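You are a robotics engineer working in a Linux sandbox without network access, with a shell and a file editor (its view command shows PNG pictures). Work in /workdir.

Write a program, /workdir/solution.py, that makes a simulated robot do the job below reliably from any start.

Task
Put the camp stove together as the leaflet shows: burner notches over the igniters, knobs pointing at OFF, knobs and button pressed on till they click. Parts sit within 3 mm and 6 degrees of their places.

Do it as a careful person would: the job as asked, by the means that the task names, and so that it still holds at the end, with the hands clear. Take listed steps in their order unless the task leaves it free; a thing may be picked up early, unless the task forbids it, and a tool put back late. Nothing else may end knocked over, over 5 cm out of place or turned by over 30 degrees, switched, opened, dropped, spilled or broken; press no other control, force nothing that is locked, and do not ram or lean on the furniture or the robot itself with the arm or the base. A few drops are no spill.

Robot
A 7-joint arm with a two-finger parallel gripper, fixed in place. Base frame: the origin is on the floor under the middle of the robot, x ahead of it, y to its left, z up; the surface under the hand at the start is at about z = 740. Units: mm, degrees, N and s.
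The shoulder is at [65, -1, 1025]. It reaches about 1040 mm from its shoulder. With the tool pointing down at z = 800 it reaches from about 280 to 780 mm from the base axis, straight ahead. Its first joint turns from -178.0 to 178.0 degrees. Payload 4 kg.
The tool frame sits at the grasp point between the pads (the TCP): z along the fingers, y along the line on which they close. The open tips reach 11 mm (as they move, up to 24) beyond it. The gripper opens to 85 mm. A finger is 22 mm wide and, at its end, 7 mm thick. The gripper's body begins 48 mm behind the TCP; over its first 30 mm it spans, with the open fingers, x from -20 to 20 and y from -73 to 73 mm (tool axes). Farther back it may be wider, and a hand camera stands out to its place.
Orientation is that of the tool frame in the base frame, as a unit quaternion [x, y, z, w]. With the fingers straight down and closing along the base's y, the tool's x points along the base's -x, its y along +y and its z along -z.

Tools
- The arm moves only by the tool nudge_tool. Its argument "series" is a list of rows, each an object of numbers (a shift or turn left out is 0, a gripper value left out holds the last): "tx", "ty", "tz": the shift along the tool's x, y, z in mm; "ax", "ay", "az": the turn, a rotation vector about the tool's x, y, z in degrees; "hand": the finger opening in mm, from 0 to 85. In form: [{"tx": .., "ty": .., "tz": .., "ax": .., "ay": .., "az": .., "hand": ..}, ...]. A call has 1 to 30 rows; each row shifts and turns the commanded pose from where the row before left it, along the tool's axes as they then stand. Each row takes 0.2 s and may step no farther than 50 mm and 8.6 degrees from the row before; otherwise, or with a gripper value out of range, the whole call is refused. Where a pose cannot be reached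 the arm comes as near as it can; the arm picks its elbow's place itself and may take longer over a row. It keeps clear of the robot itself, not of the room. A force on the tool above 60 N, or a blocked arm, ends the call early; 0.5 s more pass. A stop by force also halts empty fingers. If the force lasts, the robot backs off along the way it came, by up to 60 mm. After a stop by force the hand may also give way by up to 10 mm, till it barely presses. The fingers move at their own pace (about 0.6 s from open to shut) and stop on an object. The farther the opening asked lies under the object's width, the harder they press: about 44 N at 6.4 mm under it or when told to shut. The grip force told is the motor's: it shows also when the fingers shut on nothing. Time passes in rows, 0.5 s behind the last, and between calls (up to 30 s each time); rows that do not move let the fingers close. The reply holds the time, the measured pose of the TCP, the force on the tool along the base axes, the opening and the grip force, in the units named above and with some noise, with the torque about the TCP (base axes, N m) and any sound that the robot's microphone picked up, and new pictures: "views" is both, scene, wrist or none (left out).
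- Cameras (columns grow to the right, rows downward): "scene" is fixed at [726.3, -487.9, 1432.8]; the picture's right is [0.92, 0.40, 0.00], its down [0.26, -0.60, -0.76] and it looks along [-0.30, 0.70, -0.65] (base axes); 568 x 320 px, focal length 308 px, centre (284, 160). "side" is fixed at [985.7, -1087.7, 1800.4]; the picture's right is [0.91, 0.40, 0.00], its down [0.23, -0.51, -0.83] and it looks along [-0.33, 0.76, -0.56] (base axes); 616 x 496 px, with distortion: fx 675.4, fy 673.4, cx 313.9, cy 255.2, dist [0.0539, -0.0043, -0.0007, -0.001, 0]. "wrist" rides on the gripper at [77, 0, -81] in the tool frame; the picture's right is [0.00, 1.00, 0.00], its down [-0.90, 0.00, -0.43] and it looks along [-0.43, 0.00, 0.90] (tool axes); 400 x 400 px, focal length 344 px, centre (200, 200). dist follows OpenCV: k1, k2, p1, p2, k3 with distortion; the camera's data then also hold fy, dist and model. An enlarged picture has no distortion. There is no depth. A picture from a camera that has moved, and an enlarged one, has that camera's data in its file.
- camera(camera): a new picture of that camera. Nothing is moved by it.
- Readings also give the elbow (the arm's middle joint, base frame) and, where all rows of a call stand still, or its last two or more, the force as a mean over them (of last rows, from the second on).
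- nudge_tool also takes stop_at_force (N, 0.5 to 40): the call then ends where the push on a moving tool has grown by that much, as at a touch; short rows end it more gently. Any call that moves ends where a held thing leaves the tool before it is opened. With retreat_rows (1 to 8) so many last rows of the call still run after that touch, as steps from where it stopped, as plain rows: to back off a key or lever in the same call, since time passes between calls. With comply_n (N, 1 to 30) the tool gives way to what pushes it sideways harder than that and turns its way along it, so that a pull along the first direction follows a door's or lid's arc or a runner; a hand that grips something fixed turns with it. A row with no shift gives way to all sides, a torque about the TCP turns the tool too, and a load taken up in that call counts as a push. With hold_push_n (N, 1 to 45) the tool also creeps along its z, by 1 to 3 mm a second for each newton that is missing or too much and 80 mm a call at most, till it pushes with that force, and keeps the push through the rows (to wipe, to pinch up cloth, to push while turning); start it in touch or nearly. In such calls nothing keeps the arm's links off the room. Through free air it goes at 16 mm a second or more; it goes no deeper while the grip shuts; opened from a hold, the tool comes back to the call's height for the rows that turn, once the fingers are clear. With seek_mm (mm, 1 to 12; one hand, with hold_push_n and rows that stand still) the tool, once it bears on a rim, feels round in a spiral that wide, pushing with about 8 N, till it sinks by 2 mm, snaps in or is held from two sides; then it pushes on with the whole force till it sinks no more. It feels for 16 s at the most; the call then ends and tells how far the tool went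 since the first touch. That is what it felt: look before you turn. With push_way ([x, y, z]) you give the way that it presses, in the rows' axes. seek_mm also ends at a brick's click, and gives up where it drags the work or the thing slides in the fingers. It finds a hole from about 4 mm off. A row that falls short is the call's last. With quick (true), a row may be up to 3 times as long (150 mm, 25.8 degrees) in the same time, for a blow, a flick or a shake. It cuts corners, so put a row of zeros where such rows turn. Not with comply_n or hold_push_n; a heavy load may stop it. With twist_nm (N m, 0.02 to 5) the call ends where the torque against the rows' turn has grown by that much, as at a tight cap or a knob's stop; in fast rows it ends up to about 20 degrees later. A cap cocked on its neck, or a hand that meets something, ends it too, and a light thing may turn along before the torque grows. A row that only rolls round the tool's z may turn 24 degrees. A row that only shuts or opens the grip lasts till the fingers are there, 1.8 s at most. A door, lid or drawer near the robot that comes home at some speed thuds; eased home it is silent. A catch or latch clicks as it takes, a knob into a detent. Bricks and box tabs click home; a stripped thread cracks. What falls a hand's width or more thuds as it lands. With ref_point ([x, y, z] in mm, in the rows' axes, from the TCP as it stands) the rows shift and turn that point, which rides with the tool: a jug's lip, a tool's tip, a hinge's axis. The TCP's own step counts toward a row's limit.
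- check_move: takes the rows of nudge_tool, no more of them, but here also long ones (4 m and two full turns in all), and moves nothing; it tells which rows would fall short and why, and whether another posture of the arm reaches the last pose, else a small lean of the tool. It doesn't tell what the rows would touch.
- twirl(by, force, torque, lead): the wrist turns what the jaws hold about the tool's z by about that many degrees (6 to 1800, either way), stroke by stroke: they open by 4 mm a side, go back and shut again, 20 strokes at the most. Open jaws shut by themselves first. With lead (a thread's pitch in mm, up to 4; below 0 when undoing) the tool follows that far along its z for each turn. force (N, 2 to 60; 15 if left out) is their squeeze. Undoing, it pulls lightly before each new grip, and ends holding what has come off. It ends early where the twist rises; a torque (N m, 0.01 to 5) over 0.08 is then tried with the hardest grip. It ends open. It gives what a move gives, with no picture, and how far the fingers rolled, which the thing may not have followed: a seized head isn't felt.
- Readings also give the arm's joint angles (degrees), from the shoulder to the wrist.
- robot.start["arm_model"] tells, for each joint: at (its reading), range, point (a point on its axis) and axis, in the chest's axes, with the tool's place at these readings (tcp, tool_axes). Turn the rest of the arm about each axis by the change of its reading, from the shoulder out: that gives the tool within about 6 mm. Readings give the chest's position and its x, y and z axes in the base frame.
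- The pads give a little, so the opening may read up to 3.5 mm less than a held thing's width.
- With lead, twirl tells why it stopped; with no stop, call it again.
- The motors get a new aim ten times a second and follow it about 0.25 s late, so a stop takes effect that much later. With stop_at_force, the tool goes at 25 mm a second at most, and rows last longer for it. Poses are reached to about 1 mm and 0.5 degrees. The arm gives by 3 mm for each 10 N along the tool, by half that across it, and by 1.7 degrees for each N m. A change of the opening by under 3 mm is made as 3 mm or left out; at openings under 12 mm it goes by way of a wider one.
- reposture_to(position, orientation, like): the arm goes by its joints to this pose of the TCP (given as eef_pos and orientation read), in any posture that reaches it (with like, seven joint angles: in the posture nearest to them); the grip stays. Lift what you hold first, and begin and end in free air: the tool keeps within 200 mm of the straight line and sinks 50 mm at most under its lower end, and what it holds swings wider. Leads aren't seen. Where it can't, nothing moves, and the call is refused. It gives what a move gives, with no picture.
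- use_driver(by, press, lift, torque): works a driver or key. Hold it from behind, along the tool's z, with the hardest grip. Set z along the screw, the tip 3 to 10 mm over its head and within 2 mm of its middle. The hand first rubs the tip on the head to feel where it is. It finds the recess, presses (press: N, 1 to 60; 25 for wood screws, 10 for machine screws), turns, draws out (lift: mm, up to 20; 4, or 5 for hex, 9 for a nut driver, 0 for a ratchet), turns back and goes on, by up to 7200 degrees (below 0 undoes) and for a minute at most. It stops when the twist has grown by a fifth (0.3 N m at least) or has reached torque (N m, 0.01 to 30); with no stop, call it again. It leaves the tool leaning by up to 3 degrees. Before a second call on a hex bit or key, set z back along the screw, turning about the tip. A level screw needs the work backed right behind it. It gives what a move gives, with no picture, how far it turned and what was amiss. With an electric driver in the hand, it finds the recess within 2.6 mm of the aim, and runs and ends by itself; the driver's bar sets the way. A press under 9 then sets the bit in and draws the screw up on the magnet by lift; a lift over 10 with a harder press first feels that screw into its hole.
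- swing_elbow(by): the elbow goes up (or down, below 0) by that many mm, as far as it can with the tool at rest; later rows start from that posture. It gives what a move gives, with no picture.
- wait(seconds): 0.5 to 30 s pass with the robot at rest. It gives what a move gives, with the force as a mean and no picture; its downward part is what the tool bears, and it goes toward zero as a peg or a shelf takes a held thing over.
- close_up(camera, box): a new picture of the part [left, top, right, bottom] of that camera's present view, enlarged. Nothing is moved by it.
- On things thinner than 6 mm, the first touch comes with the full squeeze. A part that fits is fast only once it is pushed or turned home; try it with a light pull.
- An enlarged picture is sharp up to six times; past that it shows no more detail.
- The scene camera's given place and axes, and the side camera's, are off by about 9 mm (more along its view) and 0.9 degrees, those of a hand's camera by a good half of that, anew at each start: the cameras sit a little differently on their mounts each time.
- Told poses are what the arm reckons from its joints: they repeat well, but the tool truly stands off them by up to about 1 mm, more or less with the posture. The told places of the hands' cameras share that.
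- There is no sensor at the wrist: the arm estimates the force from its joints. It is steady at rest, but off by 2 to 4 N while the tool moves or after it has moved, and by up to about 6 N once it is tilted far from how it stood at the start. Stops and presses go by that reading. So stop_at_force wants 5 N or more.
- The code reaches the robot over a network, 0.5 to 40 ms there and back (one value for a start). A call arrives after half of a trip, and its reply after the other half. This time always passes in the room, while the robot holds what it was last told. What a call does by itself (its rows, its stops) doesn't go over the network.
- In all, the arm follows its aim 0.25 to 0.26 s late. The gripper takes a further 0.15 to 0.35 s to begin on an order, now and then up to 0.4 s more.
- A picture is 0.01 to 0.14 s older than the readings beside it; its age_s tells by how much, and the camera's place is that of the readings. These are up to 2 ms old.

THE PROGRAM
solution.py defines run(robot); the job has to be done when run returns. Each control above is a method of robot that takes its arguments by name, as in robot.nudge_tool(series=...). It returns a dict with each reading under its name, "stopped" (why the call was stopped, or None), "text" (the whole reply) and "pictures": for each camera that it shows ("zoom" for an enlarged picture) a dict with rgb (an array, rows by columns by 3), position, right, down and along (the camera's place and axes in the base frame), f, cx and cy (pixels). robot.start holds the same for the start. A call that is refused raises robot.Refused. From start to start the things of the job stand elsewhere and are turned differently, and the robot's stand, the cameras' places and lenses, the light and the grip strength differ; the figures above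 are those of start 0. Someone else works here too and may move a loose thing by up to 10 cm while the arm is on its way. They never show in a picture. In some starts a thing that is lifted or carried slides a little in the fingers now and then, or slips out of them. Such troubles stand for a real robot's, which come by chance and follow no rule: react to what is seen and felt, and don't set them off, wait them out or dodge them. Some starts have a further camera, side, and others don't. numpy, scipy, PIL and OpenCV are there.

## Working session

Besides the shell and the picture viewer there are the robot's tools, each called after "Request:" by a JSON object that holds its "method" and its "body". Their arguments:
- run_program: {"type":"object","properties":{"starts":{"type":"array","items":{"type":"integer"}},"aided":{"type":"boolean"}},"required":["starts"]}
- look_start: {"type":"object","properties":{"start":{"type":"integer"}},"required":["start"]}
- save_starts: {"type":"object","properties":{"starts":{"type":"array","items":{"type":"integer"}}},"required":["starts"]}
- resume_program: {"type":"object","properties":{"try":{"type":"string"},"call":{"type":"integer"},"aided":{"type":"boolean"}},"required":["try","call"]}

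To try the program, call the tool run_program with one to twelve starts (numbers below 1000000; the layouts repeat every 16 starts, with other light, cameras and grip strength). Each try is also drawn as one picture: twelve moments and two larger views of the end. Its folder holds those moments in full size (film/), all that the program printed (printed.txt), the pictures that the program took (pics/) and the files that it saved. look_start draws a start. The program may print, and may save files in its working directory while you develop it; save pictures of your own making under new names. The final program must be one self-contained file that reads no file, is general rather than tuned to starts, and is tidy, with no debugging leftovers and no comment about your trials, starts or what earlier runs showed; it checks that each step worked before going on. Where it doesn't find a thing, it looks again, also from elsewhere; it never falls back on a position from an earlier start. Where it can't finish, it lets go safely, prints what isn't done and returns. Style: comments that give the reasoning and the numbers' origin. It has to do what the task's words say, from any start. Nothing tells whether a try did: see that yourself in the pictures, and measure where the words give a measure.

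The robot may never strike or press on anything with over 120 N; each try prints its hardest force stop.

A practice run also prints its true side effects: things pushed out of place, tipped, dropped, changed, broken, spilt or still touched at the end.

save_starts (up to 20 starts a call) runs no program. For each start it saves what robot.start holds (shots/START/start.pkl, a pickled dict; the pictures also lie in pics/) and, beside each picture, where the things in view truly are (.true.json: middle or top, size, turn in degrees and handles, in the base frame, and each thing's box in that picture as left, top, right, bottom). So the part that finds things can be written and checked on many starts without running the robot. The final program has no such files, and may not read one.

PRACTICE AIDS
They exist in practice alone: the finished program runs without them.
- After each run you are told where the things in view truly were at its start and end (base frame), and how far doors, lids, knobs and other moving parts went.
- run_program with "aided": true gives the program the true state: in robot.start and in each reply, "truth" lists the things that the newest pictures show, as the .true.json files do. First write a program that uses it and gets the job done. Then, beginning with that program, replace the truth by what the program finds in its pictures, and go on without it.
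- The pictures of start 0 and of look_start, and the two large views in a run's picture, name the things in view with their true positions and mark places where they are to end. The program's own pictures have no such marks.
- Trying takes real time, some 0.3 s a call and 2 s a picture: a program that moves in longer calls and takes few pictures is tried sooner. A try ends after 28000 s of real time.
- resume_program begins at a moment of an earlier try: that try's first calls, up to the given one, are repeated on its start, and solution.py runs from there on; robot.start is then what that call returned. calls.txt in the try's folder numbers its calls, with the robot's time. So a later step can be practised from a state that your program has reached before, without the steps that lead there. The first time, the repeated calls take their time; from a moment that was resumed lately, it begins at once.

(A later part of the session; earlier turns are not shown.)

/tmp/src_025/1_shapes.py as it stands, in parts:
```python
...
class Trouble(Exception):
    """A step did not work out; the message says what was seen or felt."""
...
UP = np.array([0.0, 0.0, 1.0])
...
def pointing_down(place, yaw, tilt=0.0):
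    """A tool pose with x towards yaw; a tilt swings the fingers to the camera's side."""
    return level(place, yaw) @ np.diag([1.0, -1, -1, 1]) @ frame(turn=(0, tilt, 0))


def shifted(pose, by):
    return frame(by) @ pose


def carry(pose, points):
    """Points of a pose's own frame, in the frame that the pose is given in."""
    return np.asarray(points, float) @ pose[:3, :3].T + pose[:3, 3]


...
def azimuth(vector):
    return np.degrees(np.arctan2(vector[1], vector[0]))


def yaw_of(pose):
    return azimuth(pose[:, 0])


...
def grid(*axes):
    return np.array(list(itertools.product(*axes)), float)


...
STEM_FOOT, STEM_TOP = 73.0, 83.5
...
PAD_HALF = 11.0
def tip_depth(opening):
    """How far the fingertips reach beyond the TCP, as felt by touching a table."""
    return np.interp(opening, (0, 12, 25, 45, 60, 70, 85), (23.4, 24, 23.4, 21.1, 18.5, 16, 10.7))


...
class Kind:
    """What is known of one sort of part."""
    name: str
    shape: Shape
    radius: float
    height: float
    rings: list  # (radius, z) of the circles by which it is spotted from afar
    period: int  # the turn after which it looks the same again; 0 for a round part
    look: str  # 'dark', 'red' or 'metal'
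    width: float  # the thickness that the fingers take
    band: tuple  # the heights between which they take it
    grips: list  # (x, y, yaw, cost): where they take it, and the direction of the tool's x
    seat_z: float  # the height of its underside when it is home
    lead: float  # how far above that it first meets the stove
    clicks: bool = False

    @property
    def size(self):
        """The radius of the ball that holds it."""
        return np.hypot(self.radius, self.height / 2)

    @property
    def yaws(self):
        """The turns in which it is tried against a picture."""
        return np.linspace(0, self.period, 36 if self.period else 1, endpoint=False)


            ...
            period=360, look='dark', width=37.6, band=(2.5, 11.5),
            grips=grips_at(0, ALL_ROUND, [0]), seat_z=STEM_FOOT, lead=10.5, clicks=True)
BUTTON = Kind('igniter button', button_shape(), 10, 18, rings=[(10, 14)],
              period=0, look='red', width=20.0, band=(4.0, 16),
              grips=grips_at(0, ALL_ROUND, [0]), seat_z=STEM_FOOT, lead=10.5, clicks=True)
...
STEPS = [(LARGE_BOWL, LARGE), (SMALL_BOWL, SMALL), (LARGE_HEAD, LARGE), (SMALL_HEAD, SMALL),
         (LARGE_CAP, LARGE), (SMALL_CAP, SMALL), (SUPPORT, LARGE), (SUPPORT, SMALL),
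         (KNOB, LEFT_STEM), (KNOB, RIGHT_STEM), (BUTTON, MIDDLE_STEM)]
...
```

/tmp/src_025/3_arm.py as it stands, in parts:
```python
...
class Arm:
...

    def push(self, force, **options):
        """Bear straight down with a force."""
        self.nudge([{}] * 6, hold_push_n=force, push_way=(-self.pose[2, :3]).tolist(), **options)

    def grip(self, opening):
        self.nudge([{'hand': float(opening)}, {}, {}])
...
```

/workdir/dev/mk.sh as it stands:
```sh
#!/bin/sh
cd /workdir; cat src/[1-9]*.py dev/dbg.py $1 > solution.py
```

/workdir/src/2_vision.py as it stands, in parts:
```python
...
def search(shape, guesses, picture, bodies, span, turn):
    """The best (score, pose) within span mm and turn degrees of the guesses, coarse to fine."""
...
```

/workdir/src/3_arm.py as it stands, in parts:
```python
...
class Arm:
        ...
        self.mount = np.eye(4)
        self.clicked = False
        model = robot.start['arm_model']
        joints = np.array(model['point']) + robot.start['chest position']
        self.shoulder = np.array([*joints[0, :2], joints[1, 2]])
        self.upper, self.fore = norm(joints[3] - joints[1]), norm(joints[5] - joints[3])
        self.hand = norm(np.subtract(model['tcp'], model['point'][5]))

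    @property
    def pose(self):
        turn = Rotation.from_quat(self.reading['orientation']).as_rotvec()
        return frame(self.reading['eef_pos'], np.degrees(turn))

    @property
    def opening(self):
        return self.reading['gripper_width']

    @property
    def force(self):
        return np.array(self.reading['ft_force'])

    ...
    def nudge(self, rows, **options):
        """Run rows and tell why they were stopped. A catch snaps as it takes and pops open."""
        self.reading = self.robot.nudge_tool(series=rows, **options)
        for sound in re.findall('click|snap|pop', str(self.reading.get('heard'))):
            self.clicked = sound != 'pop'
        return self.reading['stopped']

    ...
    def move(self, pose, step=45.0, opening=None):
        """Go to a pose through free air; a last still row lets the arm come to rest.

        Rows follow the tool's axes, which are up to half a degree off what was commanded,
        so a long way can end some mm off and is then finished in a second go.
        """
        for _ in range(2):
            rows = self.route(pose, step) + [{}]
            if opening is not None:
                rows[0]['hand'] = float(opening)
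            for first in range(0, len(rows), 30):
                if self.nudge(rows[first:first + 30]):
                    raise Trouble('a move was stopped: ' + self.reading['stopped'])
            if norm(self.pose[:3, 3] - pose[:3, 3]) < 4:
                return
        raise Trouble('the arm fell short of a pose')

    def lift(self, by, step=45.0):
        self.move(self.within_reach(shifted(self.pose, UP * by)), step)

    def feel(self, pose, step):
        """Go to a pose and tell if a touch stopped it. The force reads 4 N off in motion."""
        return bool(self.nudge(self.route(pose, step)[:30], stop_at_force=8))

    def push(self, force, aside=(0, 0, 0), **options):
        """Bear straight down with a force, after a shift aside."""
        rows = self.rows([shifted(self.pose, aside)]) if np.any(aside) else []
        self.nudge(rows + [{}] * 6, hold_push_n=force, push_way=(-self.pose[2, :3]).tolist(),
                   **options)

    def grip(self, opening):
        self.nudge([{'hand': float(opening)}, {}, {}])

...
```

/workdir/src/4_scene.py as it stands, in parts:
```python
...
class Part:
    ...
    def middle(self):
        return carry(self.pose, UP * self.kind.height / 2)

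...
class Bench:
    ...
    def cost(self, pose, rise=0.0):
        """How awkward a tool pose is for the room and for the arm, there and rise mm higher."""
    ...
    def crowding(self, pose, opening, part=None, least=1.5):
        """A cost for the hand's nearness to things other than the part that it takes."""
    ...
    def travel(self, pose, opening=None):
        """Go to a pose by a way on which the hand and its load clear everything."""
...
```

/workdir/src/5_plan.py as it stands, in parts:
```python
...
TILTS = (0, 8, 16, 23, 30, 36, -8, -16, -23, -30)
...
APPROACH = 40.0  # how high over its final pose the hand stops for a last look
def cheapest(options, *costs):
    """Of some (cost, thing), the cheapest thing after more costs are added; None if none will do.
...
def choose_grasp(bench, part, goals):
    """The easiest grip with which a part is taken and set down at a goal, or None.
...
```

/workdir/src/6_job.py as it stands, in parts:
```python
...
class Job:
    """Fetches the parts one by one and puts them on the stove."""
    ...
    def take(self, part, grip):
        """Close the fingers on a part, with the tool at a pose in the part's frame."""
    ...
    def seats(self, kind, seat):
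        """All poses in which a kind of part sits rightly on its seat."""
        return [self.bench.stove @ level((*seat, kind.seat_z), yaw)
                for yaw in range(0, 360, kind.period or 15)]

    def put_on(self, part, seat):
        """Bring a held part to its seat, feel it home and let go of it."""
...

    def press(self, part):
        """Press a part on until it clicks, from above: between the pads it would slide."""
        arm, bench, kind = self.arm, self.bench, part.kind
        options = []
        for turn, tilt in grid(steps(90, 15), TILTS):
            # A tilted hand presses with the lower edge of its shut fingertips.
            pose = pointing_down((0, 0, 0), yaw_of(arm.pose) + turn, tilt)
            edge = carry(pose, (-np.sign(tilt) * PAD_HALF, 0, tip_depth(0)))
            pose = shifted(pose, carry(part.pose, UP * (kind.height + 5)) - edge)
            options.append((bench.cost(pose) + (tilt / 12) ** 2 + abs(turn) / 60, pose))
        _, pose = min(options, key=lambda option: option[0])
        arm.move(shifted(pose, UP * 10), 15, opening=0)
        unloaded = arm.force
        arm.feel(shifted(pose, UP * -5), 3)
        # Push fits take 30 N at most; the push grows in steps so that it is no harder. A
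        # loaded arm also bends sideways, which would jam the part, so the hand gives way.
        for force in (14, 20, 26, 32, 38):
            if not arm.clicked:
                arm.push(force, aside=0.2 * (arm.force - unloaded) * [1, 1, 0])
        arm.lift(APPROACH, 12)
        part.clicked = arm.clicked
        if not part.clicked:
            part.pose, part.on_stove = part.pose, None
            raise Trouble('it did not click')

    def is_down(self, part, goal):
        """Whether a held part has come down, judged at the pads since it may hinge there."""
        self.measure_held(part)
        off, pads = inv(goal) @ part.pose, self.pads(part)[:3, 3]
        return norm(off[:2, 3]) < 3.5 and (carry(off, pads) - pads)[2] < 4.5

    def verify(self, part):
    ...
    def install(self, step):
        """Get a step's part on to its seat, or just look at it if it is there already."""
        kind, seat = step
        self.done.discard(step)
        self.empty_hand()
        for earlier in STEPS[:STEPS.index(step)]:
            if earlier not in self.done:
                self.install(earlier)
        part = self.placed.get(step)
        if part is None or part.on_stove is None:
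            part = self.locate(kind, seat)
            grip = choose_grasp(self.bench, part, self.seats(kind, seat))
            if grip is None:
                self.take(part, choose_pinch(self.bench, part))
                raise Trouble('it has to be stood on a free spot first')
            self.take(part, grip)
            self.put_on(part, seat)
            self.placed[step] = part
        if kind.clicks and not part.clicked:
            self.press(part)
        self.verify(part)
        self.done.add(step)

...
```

```bash
cd /workdir && awk '/===== knob/{c++} c>=1' runs/027_start8/log.txt | sed 's/.push_way.: \[[^]]*\]//' | cut -c1-200 | head -90
```

```text
  locate t=50.5 ===== knob [661.2 184.3 740. ] [ 0.    0.   58.29]
      fit 6 inspect q=0.84 n=313 (0.84 0.84) spread=[0.02 0.02 0.01 0.01 0.01 0.09]
  inspect t=60.9 True [661.32 185.05 740.01] [-0.    0.   58.23]
      nudge t=64.6 {'stop_at_force': 8} pos=[657.7, 186.8, 766.0] F=[-0.3, -0.3, -0.3] w=51.9 gf=0.0 stopped=None [] 
      nudge t=66.1 {} pos=[657.9, 186.9, 766.0] F=[-0.4, -0.4, -0.3] w=36.9 gf=39.7 stopped=None [] 
  take t=66.1 tilt 16 q=[25.3, 53.8, 3.0, 78.1, 16.8, 40.2, -67.6]
  carry_over t=70.8 q=[25.8, 56.8, -24.6, 54.1, 22.4, 56.6, -4.7]
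      fit 7 measure_held q=0.79 n=307 (0.79 0.79 0.79 0.79 0.79 0.76 0.79 0.79) spread=[0.05 0.02 0.07 0.07 0.18 0.1 ]
  measure_held t=70.8 change [ 0.59 -0.   -0.56] [0.04 1.92 0.42] F=[0.3, -1.4, -0.6] w=36.9
      fit 8 fit_stove q=0.94 n=125 (0.87 0.93 0.93 0.92 0.94) spread=[0.11 0.1  0.16 0.07 0.07 0.03]
  carry_over t=72.4 q=[30.4, 66.3, -23.9, 31.6, 21.8, 70.5, 0.0]
      fit 9 measure_held q=0.79 n=307 (0.77 0.78 0.79 0.78 0.79 0.75 0.77 0.78) spread=[0.06 0.02 0.07 0.07 0.19 0.1 ]
  measure_held t=73.3 change [ 0.01 -0.01  0.01] [ 0.01 -0.07  0.08] F=[0.9, -1.4, -0.8] w=36.9
      nudge t=74.5 {'stop_at_force': 8} pos=[674.6, 456.3, 853.0] F=[0.3, -1.5, -1.3] w=36.9 gf=39.6 stopped=None [] 
      nudge t=76.9 {'stop_at_force': 8} pos=[674.8, 457.1, 840.3] F=[-0.2, -1.4, 6.1] w=36.9 gf=39.3 stopped=None [] 
      fit 10 measure_held q=0.83 n=308 (0.81 0.83 0.82 0.83 0.81 0.83 0.83 0.78) spread=[0.05 0.02 0.07 0.07 0.18 0.1 ]
  measure_held t=76.9 change [ 0.07  0.05 -0.04] [-0.08  0.26 -0.09] F=[-0.2, -1.4, 6.1] w=36.9
  is_down t=76.9 True part in goal [-0.11 -0.6   1.65] [-0.54 -0.17  0.11]
      nudge t=78.9 {} pos=[674.8, 457.0, 839.7] F=[0.3, -1.6, -0.1] w=45.9 gf=0.1 stopped=None [] 
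  release t=81.5 
  put_on t=81.5 stove change [0.46 0.29 0.44] [ 0.08  0.   -0.02]
      nudge t=83.0 {} pos=[679.9, 462.7, 881.5] F=[-0.4, -1.8, -0.1] w=0.0 gf=28.8 stopped=None [] 
      nudge t=84.7 {'stop_at_force': 8} pos=[680.9, 462.6, 867.5] F=[0.5, 0.2, 1.0] w=0.0 gf=29.7 stopped=None [] 
      nudge t=86.7 {'hold_push_n': 14, } pos=[681.3, 463.1, 867.1] F=[-1.0, -1.1, 13.9] w=0.0 gf=30.2 stopped=None [] 
      nudge t=88.6 {'hold_push_n': 20, } pos=[682.1, 463.7, 866.7] F=[-1.7, -2.8, 19.9] w=0.0 gf=29.9 stopped=None [] 
      nudge t=90.5 {'hold_push_n': 26, } pos=[682.0, 463.7, 866.7] F=[-2.9, -3.7, 25.7] w=0.0 gf=29.9 stopped=None [] 
      nudge t=92.4 {'hold_push_n': 32, } pos=[682.0, 463.8, 866.7] F=[-5.1, -5.5, 31.9] w=0.0 gf=29.9 stopped=None [] 
      nudge t=94.9 {'hold_push_n': 38, } pos=[682.3, 463.9, 867.8] F=[-0.9, -2.4, 2.9] w=0.0 gf=30.0 stopped=stopped in row 7: the arm was blocked; the commanded pose is now the measured one [('stops 
      nudge t=96.4 {} pos=[682.3, 464.4, 905.6] F=[0.8, -1.3, -0.8] w=0.0 gf=28.9 stopped=None [('stops so far', 1)] 
  !! press t=96.4: it did not click
  empty_hand t=96.4 
      nudge t=97.3 {} pos=[682.5, 464.1, 913.6] F=[-0.4, -1.5, -0.2] w=0.0 gf=29.1 stopped=None [('stops so far', 1)] 
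      nudge t=98.8 {} pos=[651.5, 440.5, 1035.1] F=[-0.8, -3.9, 0.8] w=85.2 gf=0.1 stopped=None [('stops so far', 1)] 
      strays [[675. 461. 775.]]
      nudge t=106.9 {} pos=[643.4, 461.0, 971.5] F=[-0.2, -3.0, -1.2] w=85.2 gf=0.1 stopped=None [('stops so far', 1)] 
      nudge t=109.9 {} pos=[669.3, 427.4, 973.3] F=[-0.1, -1.9, 0.2] w=85.2 gf=0.0 stopped=None [('stops so far', 1)] 
      fit 11 views q=0.94 n=254 (0.94 0.00 0.50 0.54 0.53 0.94 0.77 0.00 0.51 0.52) spread=[inf inf inf inf inf inf]
  triangulate t=112.5 True [677.1  459.58 819.62] [ -0.68   1.18 132.34]
  recover t=112.5 knob [677.1  459.58 819.62] [ -0.68   1.18 132.34] tilt 1 from [676.81 459.42 827.05]
  locate t=112.5 ===== knob [677.1  459.58 819.62] [ -0.68   1.18 132.34]
      nudge t=121.8 {} pos=[673.7, 458.0, 913.8] F=[0.9, -0.6, -0.9] w=51.3 gf=0.0 stopped=None [('stops so far', 1)] 
      nudge t=122.7 {} pos=[674.7, 457.7, 885.6] F=[-0.2, -1.2, -0.8] w=51.3 gf=0.0 stopped=None [('stops so far', 1)] 
      fit 12 inspect q=0.67 n=313 (0.64 0.64 0.67 0.67) spread=[0.02 0.02 0.01 0.01 0.01 0.1 ]
  inspect t=122.7 True [679.06 460.73 819.62] [ -0.68   1.19 132.11]
      nudge t=124.0 {} pos=[676.4, 459.7, 883.2] F=[0.4, -2.5, -0.8] w=51.3 gf=0.0 stopped=None [('stops so far', 1)] 
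      nudge t=126.5 {'stop_at_force': 8} pos=[676.3, 459.1, 846.0] F=[-0.5, -2.3, 0.0] w=51.3 gf=0.0 stopped=None [('stops so far', 1)] 
      nudge t=128.5 {} pos=[676.3, 458.9, 846.0] F=[0.3, -0.9, -0.5] w=36.9 gf=39.1 stopped=None [('stops so far', 1)] 
  take t=128.5 tilt 15 q=[39.8, 63.9, 12.6, 38.3, -13.6, 63.1, 10.5]
      nudge t=129.6 {} pos=[676.7, 458.2, 870.4] F=[0.6, 0.1, -1.4] w=36.9 gf=39.5 stopped=None [('stops so far', 1)] 
      nudge t=130.7 {} pos=[643.6, 430.9, 869.7] F=[0.2, -2.2, 0.6] w=36.9 gf=39.7 stopped=None [('stops so far', 1)] 
  carry_over t=130.7 q=[40.1, 54.6, 11.2, 54.6, -13.5, 55.9, 13.3]
      fit 13 measure_held q=0.77 n=309 (0.76 0.58 0.76 0.71 0.76 0.69 0.77 0.76) spread=[0.06 0.02 0.07 0.07 0.19 0.11]
  measure_held t=130.7 change [-3.17 -0.42  3.89] [0.3  2.77 1.34] F=[0.2, -2.2, 0.6] w=36.9
      fit 14 fit_stove q=0.97 n=123 (0.89 0.95 0.97 0.90 0.90) spread=[0.11 0.11 0.17 0.08 0.07 0.04]
      nudge t=132.1 {} pos=[643.5, 430.9, 875.5] F=[-0.6, -0.8, -0.6] w=36.9 gf=39.2 stopped=None [('stops so far', 1)] 
      nudge t=133.3 {} pos=[677.2, 458.7, 874.5] F=[0.4, -1.1, -1.8] w=36.9 gf=39.7 stopped=None [('stops so far', 1)] 
  carry_over t=133.3 q=[38.5, 65.9, 11.9, 28.0, -13.0, 73.5, 10.3]
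      nudge t=134.2 {} pos=[676.7, 459.1, 862.0] F=[0.8, -0.3, -0.5] w=36.9 gf=39.5 stopped=None [('stops so far', 1)] 
      fit 15 measure_held q=0.81 n=310 (0.81 0.81 0.80 0.79 0.80 0.79 0.81 0.81) spread=[0.06 0.02 0.09 0.07 0.18 0.11]
  measure_held t=134.2 change [-0.02  0.02 -0.02] [-0.02 -0.26  0.1 ] F=[0.8, -0.3, -0.5] w=36.9
      nudge t=135.4 {'stop_at_force': 8} pos=[676.0, 460.1, 859.0] F=[0.3, -1.4, -1.7] w=36.9 gf=39.3 stopped=None [('stops so far', 1)] 
      nudge t=138.2 {'stop_at_force': 8} pos=[677.2, 459.3, 846.6] F=[-1.2, -0.3, 0.4] w=36.9 gf=39.7 stopped=stopped in row 9: the force on the tool changed by as much as was asked; the commanded pos
      fit 16 measure_held q=0.79 n=310 (0.79 0.79 0.78 0.77 0.78 0.79 0.78 0.77) spread=[0.06 0.02 0.08 0.07 0.18 0.1 ]
  measure_held t=138.2 change [ 0.18  0.02 -0.18] [-0.04  0.3  -0.02] F=[-1.2, -0.3, 0.4] w=36.9
  is_down t=138.2 True part in goal [-0.25 -0.68  2.71] [-0.48 -0.08  0.25]
      nudge t=139.8 {} pos=[677.1, 459.2, 846.2] F=[-0.2, -0.6, -0.7] w=45.9 gf=0.1 stopped=None [('stops so far', 1)] 
      nudge t=141.3 {} pos=[677.2, 458.9, 885.5] F=[-0.5, -2.0, -1.3] w=45.9 gf=0.1 stopped=None [('stops so far', 1)] 
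  release t=141.3 
  put_on t=141.3 stove change [-0.16  0.14 -0.2 ] [-0.    0.02  0.05]
      nudge t=142.8 {} pos=[679.5, 462.1, 881.4] F=[0.1, -1.5, -1.3] w=0.0 gf=29.3 stopped=None [('stops so far', 1)] 
      nudge t=144.6 {'stop_at_force': 8} pos=[679.9, 462.4, 867.5] F=[0.5, -2.2, 0.9] w=0.0 gf=30.2 stopped=None [('stops so far', 1)] 
      nudge t=146.5 {'hold_push_n': 14, } pos=[681.6, 463.7, 866.9] F=[-2.8, -4.0, 14.3] w=0.0 gf=30.0 stopped=None [('stops so far', 1)] 
      nudge t=148.4 {'hold_push_n': 20, } pos=[681.3, 463.5, 866.8] F=[-3.1, -4.7, 20.0] w=0.0 gf=29.4 stopped=None [('stops so far', 1)] 
      nudge t=150.4 {'hold_push_n': 26, } pos=[681.3, 463.5, 866.7] F=[-5.3, -6.6, 26.2] w=0.0 gf=30.3 stopped=None [('stops so far', 1)] 
      nudge t=152.3 {'hold_push_n': 32, } pos=[679.9, 462.8, 866.3] F=[-7.1, -7.9, 32.2] w=0.0 gf=29.7 stopped=None [('heard', 'snap'), ('stops so far', 1)] 
      nudge t=153.8 {} pos=[677.8, 460.3, 872.8] F=[-0.1, -1.3, 0.0] w=0.0 gf=29.7 stopped=None [('stops so far', 1)] 
      nudge t=155.2 {} pos=[680.3, 462.6, 906.2] F=[0.6, -2.5, -0.2] w=0.0 gf=29.4 stopped=None [('stops so far', 1)] 
  press t=155.2 
      nudge t=156.5 {} pos=[680.2, 462.8, 876.2] F=[0.6, -0.8, -0.9] w=0.0 gf=29.2 stopped=None [('stops so far', 1)] 
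      nudge t=157.8 {'stop_at_force': 8} pos=[680.3, 462.7, 866.4] F=[0.1, -2.6, 2.9] w=0.0 gf=30.4 stopped=None [('stops so far', 1)] 
      nudge t=159.6 {'hold_push_n': 14, } pos=[680.2, 462.6, 866.3] F=[-4.1, -5.9, 13.4] w=0.0 gf=29.1 stopped=None [('stops so far', 1)] 
      nudge t=161.3 {'hold_push_n': 20, } pos=[680.2, 462.6, 866.3] F=[-6.4, -7.8, 19.4] w=0.0 gf=30.3 stopped=None [('stops so far', 1)] 
      nudge t=163.0 {'hold_push_n': 26, } pos=[680.1, 462.6, 866.2] F=[-8.5, -9.4, 25.6] w=0.0 gf=30.5 stopped=None [('stops so far', 1)] 
      nudge t=164.8 {'hold_push_n': 32, } pos=[680.1, 462.5, 866.2] F=[-10.9, -11.2, 31.8] w=0.0 gf=30.0 stopped=None [('stops so far', 1)] 
      nudge t=165.9 {} pos=[680.1, 462.4, 866.3] F=[-3.3, -5.5, 11.6] w=0.0 gf=29.9 stopped=None [('stops so far', 1)] 
      nudge t=167.0 {} pos=[679.6, 463.4, 876.5] F=[-0.3, -0.8, -0.5] w=0.0 gf=29.0 stopped=None [('stops so far', 1)] 
        move lift 20 miss [-2.73 -1.05  9.31] [ 0.02 -0.01 -0.11]
  empty_hand t=167.0 
      nudge t=168.1 {} pos=[680.5, 463.4, 914.8] F=[0.5, -1.5, -0.2] w=0.0 gf=29.4 stopped=None [('stops so far', 1)] 
      nudge t=169.4 {} pos=[657.6, 431.3, 966.0] F=[0.8, -0.2, 0.4] w=85.2 gf=0.0 stopped=None [('stops so far', 1)] 
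```

```bash
cd /workdir && sed -i 's/        for _ in range(2):\n            rows = self.route/XX/' src/3_arm.py && python - <<'E'
p='/workdir/src/3_arm.py'; s=open(p).read()
s=s.replace('''        Rows follow the tool's axes, which are up to half a degree off what was commanded,
        so a long way can end some mm off and is then finished in a second go.
        """
        for _ in range(2):''','''        Rows start from the commanded pose, which is up to half a degree off the measured
        one and lies deeper after a push, so a move can end short and is then finished.
        """
        for _ in range(3):''')
open(p,'w').write(s)
E
cat > dev/e5.py <<'E'
STEPS[:] = STEPS[-3:-2]
def _try(job, part, mode, e, gain, opt):
    arm, bench, kind = job.arm, job.bench, part.kind
    out = part.pose[:3, 1] * np.sign(part.pose[:3, 1] @ (part.pose[:3, 3] - arm.shoulder))
    opening, top = (0, 27.5) if mode == 'top' else (18, 12.7)
    pose = pointing_down((0, 0, 0), azimuth(out), 16)
    edge = carry(pose, (-PAD_HALF, 0, tip_depth(opening)))
    pose = shifted(pose, carry(part.pose, UP * (top + 5)) - edge + out * e)
    arm.move(shifted(pose, UP * 25), 15, opening=opening)
    arm.move(shifted(pose, UP * 5), 15)
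    unloaded = arm.force
    arm.feel(shifted(pose, UP * -5), 3)
    log = []
    for force in (12, 16, 20, 24, 28, 32):
        if not arm.clicked:
            arm.push(force, aside=gain * (arm.force - unloaded) * [1, 1, 0], **opt)
            log.append('%d:%.1f/%.1f/%.1f' % (force, (arm.force - unloaded) @ out, (arm.pose[:3, 3] - pose[:3, 3]) @ out, (arm.pose[:3, 3] - pose[:3, 3])[2]))
    c = arm.clicked
    arm.lift(APPROACH, 12)
    print(mode, e, gain, opt, 'CLICK' if c else 'late' if arm.clicked else 'none', ' '.join(log))
def _press2(job, part):
    arm = job.arm
    kind, seat = STEPS[0]
    for v in VARIANTS:
        _try(job, part, *v)
        part.pose, part.on_stove = part.pose, None
        job.take(part, choose_grasp(job.bench, part, job.seats(kind, seat)))
        try: arm.lift(30, 4)
        except Trouble: arm.lift(25, 4)
        job.put_on(part, seat)
    _press(job, part)
_press = Job.press
Job.press = _press2
TRIES = 1
VARIANTS = [(m, e, 0, {}) for m in ('top', 'straddle') for e in (-6, -3, 0, 3, 6)] + [('top', 3, 0.4, {}), ('top', 3, 0, dict(comply_n=3))]
E
sh dev/mk.sh dev/e5.py
```

```text
(no output)
```

Request:
{"method": "run_program", "body": {"starts": [8]}}

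```text
start 8: the program ran to its end; ended at 550 s after 413 calls; force stops 0; side effects: none; picture: runs/028_start8/film.png
truly, at the start (base frame, mm): camp stove middle [529.0, 464.0, 782.0], turned 132.0 degrees; large drip bowl middle [57.0, 682.0, 753.0], turned -148.0 degrees; large burner head middle [211.0, 476.0, 750.0], turned -71.0 degrees; large flame cap middle [273.0, 580.0, 746.0], turned -49.0 degrees; pan support middle [289.0, 787.0, 761.0], turned 43.0 degrees; small drip bowl middle [757.0, -4.0, 753.0], turned -132.0 degrees; small burner head middle [343.0, 321.0, 750.0], turned 179.0 degrees; small flame cap middle [427.0, 252.0, 746.0], turned 29.0 degrees; pan support middle [877.0, 213.0, 761.0], turned 51.0 degrees; stove knob middle [200.0, 628.0, 754.0], turned 2.0 degrees; stove knob middle [662.0, 184.0, 754.0], turned 58.0 degrees; igniter button middle [684.0, 61.0, 749.0], turned 118.0 degrees
truly, at the end (base frame, mm): camp stove middle [526.0, 456.0, 782.0], turned 130.0 degrees; large drip bowl middle [57.0, 682.0, 753.0], turned -148.0 degrees; large burner head middle [211.0, 476.0, 750.0], turned -71.0 degrees; large flame cap middle [273.0, 580.0, 746.0], turned -49.0 degrees; pan support middle [289.0, 787.0, 761.0], turned 43.0 degrees; small drip bowl middle [757.0, -4.0, 753.0], turned -132.0 degrees; small burner head middle [343.0, 321.0, 750.0], turned 179.0 degrees; small flame cap middle [427.0, 252.0, 746.0], turned 29.0 degrees; pan support middle [877.0, 213.0, 761.0], turned 51.0 degrees; stove knob middle [200.0, 628.0, 754.0], turned 2.0 degrees; stove knob middle [674.0, 445.0, 828.0], turned 130.0 degrees; igniter button middle [684.0, 61.0, 749.0], turned 118.0 degrees; press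 leaflet middle [920.0, 510.0, 873.0], turned 135.0 degrees
top -6 0 {} CLICK 12:-2.3/1.1/-4.1 16:-3.9/1.1/-4.2 20:-6.3/1.2/-5.2
top -3 0 {} CLICK 12:-4.4/0.8/-3.8 16:-4.1/0.2/-4.6
top 0 0 {} CLICK 12:-2.7/0.3/-3.9 16:-2.3/0.7/-4.5 20:-7.2/-0.3/-4.9
top 3 0 {} none 12:-3.4/1.6/-4.6 16:-4.8/2.3/-4.8 20:-7.1/2.4/-4.9 24:-9.2/2.4/-5.0 28:-9.8/2.4/-5.0 32:-11.8/2.4/-5.0
top 6 0 {} none 12:0.5/2.6/-5.1 16:-2.1/2.7/-5.2 20:-2.8/2.6/-5.2 24:-4.9/2.7/-5.3 28:-7.1/2.8/-5.3 32:-9.1/2.9/-5.3
straddle -6 0 {} CLICK 12:-6.0/-0.5/-3.7 16:-8.0/-0.4/-3.8 20:-10.2/-0.7/-4.8
straddle -3 0 {} CLICK 12:-4.2/0.8/-3.4 16:-6.6/0.8/-3.5 20:-8.9/0.8/-3.7 24:-11.3/0.6/-4.8
straddle 0 0 {} CLICK 12:-1.8/0.7/-3.3 16:-4.2/1.1/-3.6 20:-6.8/0.7/-4.6
straddle 3 0 {} late 12:-7.4/0.3/-3.5 16:-9.1/0.7/-4.2 20:-11.1/0.7/-4.2 24:-13.2/0.7/-4.3 28:-13.9/0.6/-4.3 32:-16.2/0.6/-4.4
straddle 6 0 {} none 12:-3.7/1.1/-4.8 16:-6.4/1.1/-4.9 20:-7.9/1.1/-4.9 24:-10.2/1.1/-5.0 28:-12.3/1.2/-5.1 32:-14.5/1.2/-5.1
top 3 0.4 {} late 12:-2.2/1.9/-4.7 16:-1.3/2.1/-5.0 20:-3.5/2.2/-5.0 24:-2.3/2.1/-5.0 28:-3.6/1.8/-5.1 32:-3.7/1.6/-5.1
top 3 0 {'comply_n': 3} late 12:-3.9/1.2/-4.2 16:-3.5/1.9/-4.8 20:-3.7/2.0/-4.8 24:-3.4/2.0/-4.8 28:-3.3/1.8/-4.8 32:-4.3/1.8/-4.9
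knob, try 1: it did not click
Given up: knob, after 1 tries.
Not put on: knob.
```

```bash
cd /workdir && sed -i '/^VARIANTS/d' dev/e5.py && echo "VARIANTS = [('top', e, 0, dict(comply_n=4)) for e in (-15, -12, -9, -6, -3, 0)] + [('top', e, 0, {}) for e in (-15, -12, -9)] + [('straddle', e, 0, dict(comply_n=4)) for e in (-12, -9, -6, 0, 3)]" >> dev/e5.py && sh dev/mk.sh dev/e5.py
```

```text
(no output)
```

Request:
{"method": "run_program", "body": {"starts": [56]}}

```text
start 56: the program ran to its end; ended at 439 s after 325 calls; force stops 0; side effects: none; picture: runs/029_start56/film.png
truly, at the start (base frame, mm): camp stove middle [529.0, 464.0, 782.0], turned 132.0 degrees; large drip bowl middle [57.0, 682.0, 753.0], turned -148.0 degrees; large burner head middle [211.0, 476.0, 750.0], turned -71.0 degrees; large flame cap middle [273.0, 580.0, 746.0], turned -49.0 degrees; pan support middle [289.0, 787.0, 761.0], turned 43.0 degrees; small drip bowl middle [757.0, -4.0, 753.0], turned -132.0 degrees; small burner head middle [343.0, 321.0, 750.0], turned 179.0 degrees; small flame cap middle [427.0, 252.0, 746.0], turned 29.0 degrees; pan support middle [877.0, 213.0, 761.0], turned 51.0 degrees; stove knob middle [200.0, 628.0, 754.0], turned 2.0 degrees; stove knob middle [662.0, 184.0, 754.0], turned 58.0 degrees; igniter button middle [684.0, 61.0, 749.0], turned 118.0 degrees
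truly, at the end (base frame, mm): camp stove middle [524.0, 452.0, 782.0], turned 129.0 degrees; large drip bowl middle [57.0, 682.0, 753.0], turned -148.0 degrees; large burner head middle [211.0, 476.0, 750.0], turned -71.0 degrees; large flame cap middle [273.0, 580.0, 746.0], turned -49.0 degrees; pan support middle [289.0, 787.0, 761.0], turned 43.0 degrees; small drip bowl middle [757.0, -4.0, 753.0], turned -132.0 degrees; small burner head middle [343.0, 321.0, 750.0], turned 179.0 degrees; small flame cap middle [427.0, 252.0, 746.0], turned 29.0 degrees; pan support middle [877.0, 213.0, 761.0], turned 51.0 degrees; stove knob middle [200.0, 628.0, 754.0], turned 2.0 degrees; stove knob middle [672.0, 438.0, 828.0], turned 129.0 degrees; igniter button middle [684.0, 61.0, 749.0], turned 118.0 degrees; press leaflet middle [920.0, 510.0, 873.0], turned 135.0 degrees
top -15 0 {'comply_n': 4} none 12:-4.1/-0.6/-4.3 16:-6.5/-2.8/-6.4 20:-3.3/-3.2/-6.4 24:-3.6/-3.5/-6.3 28:-4.0/-3.7/-6.4 32:-2.6/-3.9/-6.5
top -12 0 {'comply_n': 4} CLICK 12:-4.1/0.1/-4.0 16:-5.2/-1.7/-5.3 20:-4.1/-0.6/-5.2
top -9 0 {'comply_n': 4} CLICK 12:-5.0/0.4/-4.1 16:-5.2/0.2/-4.2 20:-2.8/-0.4/-5.4
top -6 0 {'comply_n': 4} CLICK 12:-4.3/1.3/-4.0 16:-3.6/1.2/-4.1 20:-3.7/0.7/-5.1
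top -3 0 {'comply_n': 4} CLICK 12:-2.3/0.6/-3.9 16:-3.9/0.7/-4.0 20:-5.5/0.2/-5.2
top 0 0 {'comply_n': 4} late 12:-3.0/1.5/-4.6 16:-3.2/2.7/-4.8 20:-4.6/2.7/-4.8 24:-4.6/2.7/-4.8 28:-4.3/2.5/-4.8 32:-3.9/2.2/-4.9
top -15 0 {} CLICK 12:-5.7/0.9/-4.2 16:-7.8/0.9/-4.3 20:-8.7/0.8/-5.1
top -12 0 {} CLICK 12:-4.8/0.7/-4.2 16:-6.1/0.5/-4.4 20:-8.2/0.3/-5.3
top -9 0 {} CLICK 12:-5.5/0.5/-4.1 16:-8.0/0.5/-4.2 20:-9.1/0.7/-4.2 24:-11.6/0.6/-5.2
knob, try 1: a move was stopped: stopped in row 5: the held thing left the tool; the commanded pose is now the measured one
Given up: knob, after 1 tries.
Not put on: knob.
```

```bash
cd /workdir && python - <<'E'
p='src/3_arm.py'; s=open(p).read()
old=s[s.index('    def push('):s.index('    def grip(')]
new='''    def push(self, force, **options):
        """Bear straight down with a force."""
        self.nudge([{}] * 6, hold_push_n=force, push_way=(-self.pose[2, :3]).tolist(), **options)

'''
s=s.replace(old,new)
s=s.replace('''    @property
    def force(self):
        return np.array(self.reading['ft_force'])

''','')
open(p,'w').write(s)

p='src/1_shapes.py'; s=open(p).read()
s=s.replace("    clicks: bool = False\n","    press: tuple = ()  # for a part that clicks on: the fingers' opening, and the z they bear on\n")
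s=s.replace("seat_z=STEM_FOOT, lead=10.5, clicks=True)\nBUTTON","seat_z=STEM_FOOT, lead=10.5, press=(18, 12.7))\nBUTTON")
s=s.replace("seat_z=STEM_FOOT, lead=10.5, clicks=True)\n\n#","seat_z=STEM_FOOT, lead=10.5, press=(0, 18))\n\n#")
open(p,'w').write(s)

p='src/6_job.py'; s=open(p).read()
old=s[s.index('    def press('):s.index('    def is_down(')]
new='''    def press(self, part):
        """Press a part on until it clicks, from above: between the pads it would slide.

        A push that is some 7 mm off its middle tips it and keeps the catch from taking. So
        the fingertips bear evenly and low down: astride a knob's bar, shut on the button.
        """
        arm, bench, options = self.arm, self.bench, []
        opening, top = part.kind.press
        for turn, tilt in grid((90, 270), TILTS):
            pose = pointing_down((0, 0, 0), yaw_of(bench.stove) + turn, tilt)
            # Tilted fingertips bear on their rounded edge, about 6 mm off their middle.
            edge = carry(pose, (-6 * np.sign(tilt), 0, tip_depth(opening)))
            options.append(((tilt / 10) ** 2, shifted(pose, carry(part.pose, UP * top) - edge)))
        pose = cheapest(options, lambda pose: bench.cost(pose, APPROACH / 2),
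                        lambda pose: bench.crowding(pose, opening, part))
        if pose is None:
            raise Trouble('the hand could not get at it to press it')
        bench.travel(shifted(pose, UP * 25), opening)
        arm.feel(shifted(pose, UP * 10), 5)
        arm.feel(pose, 3)
        # Push fits take 30 N at most; the push grows in steps so that it is no harder.
        for force in (14, 20, 26, 32, 38):
            if not arm.clicked:
                arm.push(force)
        arm.lift(APPROACH, 12)
        part.clicked = arm.clicked
        if not part.clicked:
            part.pose, part.on_stove = part.pose, None
            raise Trouble('it did not click')

'''
s=s.replace(old,new).replace("if kind.clicks and not part.clicked","if kind.press and not part.clicked")
open(p,'w').write(s)
E
grep -n "clicks" src/*.py; sh dev/mk.sh dev/only_knobs.py
cat > dev/presses.py <<'E'
import glob,re,sys
import numpy as np
for f in sorted(glob.glob(f'/workdir/runs/{sys.argv[1]}_*/log.txt')):
    out=[];cur=[]
    for l in open(f):
        if 'hold_push_n' in l and 'seek' not in l:
            n=int(re.search(r"hold_push_n': (\d+)",l)[1]); F=eval(re.search(r"F=(\[.*?\])",l)[1]); w=eval(re.search(r"push_way': (\[.*?\])",l)[1])
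            cur.append((n,np.hypot(*F[:2]),F[2],np.degrees(np.arcsin(-w[0])),'snap' in l or 'click' in l))
        if ' press t=' in l:
            out.append('%2d:side %4.1f tilt %3d%s'%(cur[-1][0],cur[-1][1],cur[-1][3],'' if cur[-1][4] else ' NO') if cur else '-'); cur=[]
    print(f.split('/')[-2].ljust(12),' | '.join(out))
E
```

```text
src/1_shapes.py:384:    press: tuple = ()  # for a part that clicks on: the fingers' opening, and the z they bear on
src/6_job.py:273:        """Press a part on until it clicks, from above: between the pads it would slide.
```

Request:
{"method": "run_program", "body": {"starts": [8,72,13,15,9,5]}}

```text
start 8: the program ran to its end; ended at 197 s after 132 calls; force stops 0; side effects: none; picture: runs/030_start8/film.png
truly, at the start (base frame, mm): camp stove middle [529.0, 464.0, 782.0], turned 132.0 degrees; large drip bowl middle [57.0, 682.0, 753.0], turned -148.0 degrees; large burner head middle [211.0, 476.0, 750.0], turned -71.0 degrees; large flame cap middle [273.0, 580.0, 746.0], turned -49.0 degrees; pan support middle [289.0, 787.0, 761.0], turned 43.0 degrees; small drip bowl middle [757.0, -4.0, 753.0], turned -132.0 degrees; small burner head middle [343.0, 321.0, 750.0], turned 179.0 degrees; small flame cap middle [427.0, 252.0, 746.0], turned 29.0 degrees; pan support middle [877.0, 213.0, 761.0], turned 51.0 degrees; stove knob middle [200.0, 628.0, 754.0], turned 2.0 degrees; stove knob middle [662.0, 184.0, 754.0], turned 58.0 degrees; igniter button middle [684.0, 61.0, 749.0], turned 118.0 degrees
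truly, at the end (base frame, mm): camp stove middle [529.0, 464.0, 782.0], turned 132.0 degrees; large drip bowl middle [57.0, 682.0, 753.0], turned -148.0 degrees; large burner head middle [211.0, 476.0, 750.0], turned -71.0 degrees; large flame cap middle [273.0, 580.0, 746.0], turned -49.0 degrees; pan support middle [289.0, 787.0, 761.0], turned 43.0 degrees; small drip bowl middle [757.0, -4.0, 753.0], turned -132.0 degrees; small burner head middle [343.0, 321.0, 750.0], turned 179.0 degrees; small flame cap middle [427.0, 252.0, 746.0], turned 29.0 degrees; pan support middle [877.0, 213.0, 761.0], turned 51.0 degrees; stove knob middle [539.0, 612.0, 827.0], turned 133.0 degrees; stove knob middle [677.0, 460.0, 827.0], turned 132.0 degrees; igniter button middle [608.0, 536.0, 822.0], turned 116.0 degrees; press leaflet middle [920.0, 510.0, 873.0], turned 135.0 degrees; stove leaflet middle [553.0, 884.0, 873.0], turned -38.0 degrees
The stove is put together.

start 72: the program ran to its end; ended at 344 s after 201 calls; force stops 0; side effects: none; picture: runs/030_start72/film.png
truly, at the start (base frame, mm): camp stove middle [529.0, 464.0, 782.0], turned 132.0 degrees; large drip bowl middle [57.0, 682.0, 753.0], turned -148.0 degrees; large burner head middle [211.0, 476.0, 750.0], turned -71.0 degrees; large flame cap middle [273.0, 580.0, 746.0], turned -49.0 degrees; pan support middle [289.0, 787.0, 761.0], turned 43.0 degrees; small drip bowl middle [757.0, -4.0, 753.0], turned -132.0 degrees; small burner head middle [343.0, 321.0, 750.0], turned 179.0 degrees; small flame cap middle [427.0, 252.0, 746.0], turned 29.0 degrees; pan support middle [877.0, 213.0, 761.0], turned 51.0 degrees; stove knob middle [200.0, 628.0, 754.0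], turned 2.0 degrees; stove knob middle [662.0, 184.0, 754.0], turned 58.0 degrees; igniter button middle [684.0, 61.0, 749.0], turned 118.0 degrees
truly, at the end (base frame, mm): camp stove middle [529.0, 464.0, 782.0], turned 132.0 degrees; large drip bowl middle [57.0, 682.0, 753.0], turned -148.0 degrees; large burner head middle [211.0, 476.0, 750.0], turned -71.0 degrees; large flame cap middle [273.0, 580.0, 746.0], turned -49.0 degrees; pan support middle [289.0, 787.0, 761.0], turned 43.0 degrees; small drip bowl middle [757.0, -4.0, 753.0], turned -132.0 degrees; small burner head middle [343.0, 321.0, 750.0], turned 179.0 degrees; small flame cap middle [427.0, 252.0, 746.0], turned 29.0 degrees; pan support middle [877.0, 213.0, 761.0], turned 51.0 degrees; stove knob middle [539.0, 612.0, 827.0], turned 132.0 degrees; stove knob middle [677.0, 460.0, 827.0], turned 132.0 degrees; igniter button middle [608.0, 536.0, 822.0], turned 115.0 degrees; press leaflet middle [920.0, 510.0, 873.0], turned 135.0 degrees; stove leaflet middle [553.0, 884.0, 873.0], turned -38.0 degrees
knob, try 1: a move was stopped: stopped in row 4: the held thing left the tool; the commanded pose is now the measured one
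knob, try 2: it has to be stood on a free spot first
The stove is put together.

start 13: the program ran to its end; ended at 191 s after 129 calls; force stops 0; side effects: none; picture: runs/030_start13/film.png
truly, at the start (base frame, mm): camp stove middle [459.0, 529.0, 782.0], turned -45.0 degrees; large drip bowl middle [-13.0, 713.0, 753.0], turned -154.0 degrees; large burner head middle [151.0, 530.0, 750.0], turned -152.0 degrees; large flame cap middle [293.0, 420.0, 746.0], turned 45.0 degrees; pan support middle [272.0, 817.0, 761.0], turned -57.0 degrees; small drip bowl middle [686.0, 47.0, 753.0], turned -76.0 degrees; small burner head middle [574.0, 288.0, 750.0], turned -121.0 degrees; small flame cap middle [398.0, 271.0, 746.0], turned 115.0 degrees; pan support middle [747.0, 346.0, 761.0], turned -35.0 degrees; stove knob middle [171.0, 698.0, 754.0], turned 3.0 degrees; stove knob middle [641.0, 243.0, 754.0], turned 6.0 degrees; igniter button middle [853.0, 153.0, 749.0], turned -105.0 degrees
truly, at the end (base frame, mm): camp stove middle [459.0, 529.0, 782.0], turned -45.0 degrees; large drip bowl middle [-13.0, 713.0, 753.0], turned -154.0 degrees; large burner head middle [151.0, 530.0, 750.0], turned -152.0 degrees; large flame cap middle [293.0, 420.0, 746.0], turned 45.0 degrees; pan support middle [272.0, 817.0, 761.0], turned -57.0 degrees; small drip bowl middle [686.0, 47.0, 753.0], turned -76.0 degrees; small burner head middle [574.0, 288.0, 750.0], turned -121.0 degrees; small flame cap middle [398.0, 271.0, 746.0], turned 115.0 degrees; pan support middle [747.0, 346.0, 761.0], turned -35.0 degrees; stove knob middle [310.0, 527.0, 827.0], turned -45.0 degrees; stove knob middle [456.0, 381.0, 827.0], turned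 -45.0 degrees; igniter button middle [383.0, 454.0, 822.0], turned -105.0 degrees
The stove is put together.

start 15: the program ran to its end; ended at 190 s after 129 calls; force stops 0; side effects: none; picture: runs/030_start15/film.png
truly, at the start (base frame, mm): camp stove middle [592.0, 446.0, 782.0], turned -49.0 degrees; large drip bowl middle [125.0, 664.0, 753.0], turned -138.0 degrees; large burner head middle [399.0, 316.0, 750.0], turned 145.0 degrees; large flame cap middle [270.0, 442.0, 746.0], turned -55.0 degrees; pan support middle [350.0, 748.0, 761.0], turned 143.0 degrees; small drip bowl middle [716.0, -12.0, 753.0], turned -10.0 degrees; small burner head middle [449.0, 250.0, 750.0], turned -18.0 degrees; small flame cap middle [676.0, 137.0, 746.0], turned -20.0 degrees; pan support middle [907.0, 162.0, 761.0], turned 45.0 degrees; stove knob middle [302.0, 575.0, 754.0], turned -146.0 degrees; stove knob middle [740.0, 183.0, 754.0], turned -93.0 degrees; igniter button middle [813.0, 91.0, 749.0], turned -65.0 degrees
truly, at the end (base frame, mm): camp stove middle [592.0, 447.0, 782.0], turned -49.0 degrees; large drip bowl middle [125.0, 664.0, 753.0], turned -138.0 degrees; large burner head middle [399.0, 316.0, 750.0], turned 145.0 degrees; large flame cap middle [270.0, 442.0, 746.0], turned -55.0 degrees; pan support middle [350.0, 748.0, 761.0], turned 143.0 degrees; small drip bowl middle [716.0, -12.0, 753.0], turned -10.0 degrees; small burner head middle [449.0, 250.0, 750.0], turned -18.0 degrees; small flame cap middle [676.0, 137.0, 746.0], turned -20.0 degrees; pan support middle [907.0, 162.0, 761.0], turned 45.0 degrees; stove knob middle [444.0, 454.0, 827.0], turned -47.0 degrees; stove knob middle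 [580.0, 299.0, 827.0], turned -48.0 degrees; igniter button middle [512.0, 376.0, 822.0], turned -69.0 degrees
The stove is put together.

start 9: the program ran to its end; ended at 183 s after 123 calls; force stops 0; side effects: none; picture: runs/030_start9/film.png
truly, at the start (base frame, mm): camp stove middle [565.0, 425.0, 782.0], turned -43.0 degrees; large drip bowl middle [46.0, 622.0, 753.0], turned 133.0 degrees; large burner head middle [233.0, 498.0, 750.0], turned 1.0 degrees; large flame cap middle [306.0, 567.0, 746.0], turned -74.0 degrees; pan support middle [386.0, 731.0, 761.0], turned -58.0 degrees; small drip bowl middle [728.0, 11.0, 753.0], turned -47.0 degrees; small burner head middle [364.0, 339.0, 750.0], turned -45.0 degrees; small flame cap middle [891.0, 33.0, 746.0], turned -94.0 degrees; pan support middle [913.0, 219.0, 761.0], turned 140.0 degrees; stove knob middle [176.0, 645.0, 754.0], turned -30.0 degrees; stove knob middle [686.0, 183.0, 754.0], turned 45.0 degrees; igniter button middle [686.0, 101.0, 749.0], turned -62.0 degrees
truly, at the end (base frame, mm): camp stove middle [565.0, 425.0, 782.0], turned -43.0 degrees; large drip bowl middle [46.0, 622.0, 753.0], turned 133.0 degrees; large burner head middle [233.0, 498.0, 750.0], turned 1.0 degrees; large flame cap middle [306.0, 567.0, 746.0], turned -74.0 degrees; pan support middle [386.0, 731.0, 761.0], turned -58.0 degrees; small drip bowl middle [728.0, 11.0, 753.0], turned -47.0 degrees; small burner head middle [364.0, 339.0, 750.0], turned -45.0 degrees; small flame cap middle [891.0, 33.0, 746.0], turned -94.0 degrees; pan support middle [913.0, 219.0, 761.0], turned 140.0 degrees; stove knob middle [417.0, 419.0, 827.0], turned -44.0 degrees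; stove knob middle [567.0, 277.0, 827.0], turned -43.0 degrees; igniter button middle [492.0, 348.0, 822.0], turned -60.0 degrees
The stove is put together.

start 5: the program ran to its end; ended at 187 s after 123 calls; force stops 0; side effects: none; picture: runs/030_start5/film.png
truly, at the start (base frame, mm): camp stove middle [542.0, -53.0, 782.0], turned -89.0 degrees; large drip bowl middle [412.0, 435.0, 753.0], turned 3.0 degrees; large burner head middle [368.0, 231.0, 750.0], turned -106.0 degrees; large flame cap middle [343.0, 64.0, 746.0], turned 100.0 degrees; pan support middle [628.0, 293.0, 761.0], turned -109.0 degrees; small drip bowl middle [355.0, -496.0, 753.0], turned -115.0 degrees; small burner head middle [340.0, -151.0, 750.0], turned -30.0 degrees; small flame cap middle [334.0, -65.0, 746.0], turned 19.0 degrees; pan support middle [616.0, -430.0, 761.0], turned -83.0 degrees; stove knob middle [474.0, 223.0, 754.0], turned -51.0 degrees; stove knob middle [452.0, -345.0, 754.0], turned -127.0 degrees; igniter button middle [489.0, -490.0, 749.0], turned -177.0 degrees
truly, at the end (base frame, mm): camp stove middle [542.0, -53.0, 782.0], turned -89.0 degrees; large drip bowl middle [412.0, 435.0, 753.0], turned 3.0 degrees; large burner head middle [368.0, 231.0, 750.0], turned -106.0 degrees; large flame cap middle [343.0, 64.0, 746.0], turned 100.0 degrees; pan support middle [628.0, 293.0, 761.0], turned -109.0 degrees; small drip bowl middle [355.0, -496.0, 753.0], turned -115.0 degrees; small burner head middle [340.0, -151.0, 750.0], turned -30.0 degrees; small flame cap middle [334.0, -65.0, 746.0], turned 19.0 degrees; pan support middle [616.0, -430.0, 761.0], turned -83.0 degrees; stove knob middle [434.0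, 49.0, 827.0], turned -90.0 degrees; stove knob middle [437.0, -157.0, 827.0], turned -90.0 degrees; igniter button middle [435.0, -54.0, 822.0], turned -176.0 degrees
The stove is put together.
```

```bash
cd /workdir && python dev/presses.py 030
```

```text
030_start13  20:side  7.0 tilt   0 | 20:side  5.2 tilt   0
030_start15  26:side  8.8 tilt   0 | 20:side  5.6 tilt   0 | 14:side  5.9 tilt   0
030_start5   26:side  5.9 tilt   0 | 20:side  7.0 tilt   0
030_start72  26:side 12.5 tilt  16 | 20:side  7.0 tilt  16 | 14:side  6.3 tilt  16
030_start8   26:side 15.1 tilt  16 | 26:side 11.7 tilt  16 | 14:side  6.2 tilt  16
030_start9   20:side  5.7 tilt   0 | 26:side  6.2 tilt   0
```

```bash
cd /workdir && cat dev/score.py; ls runs/030_start5 | grep -v fit_; sh dev/mk.sh
```

```text
"""Summarise dev logs of the given run folders."""
import sys,re,glob
for d in sys.argv[1:]:
    L=open(d+'/log.txt').read().split('\n')
    q=[(float(re.search(r'q=([0-9.]+)',l).group(1)),l.split()[1],l.split()[2]) for l in L if l.startswith('      fit ')]
    print(d[5:],'low:',' '.join(f'{n}:{c}:{v}' for v,n,c in q if v<0.62), '| tri',sum('triangulate t' in l for l in L),'seek',sum('seek_mm' in l for l in L))
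calls.txt
film
film.png
log.txt
pics
printed.txt
solution.py
```

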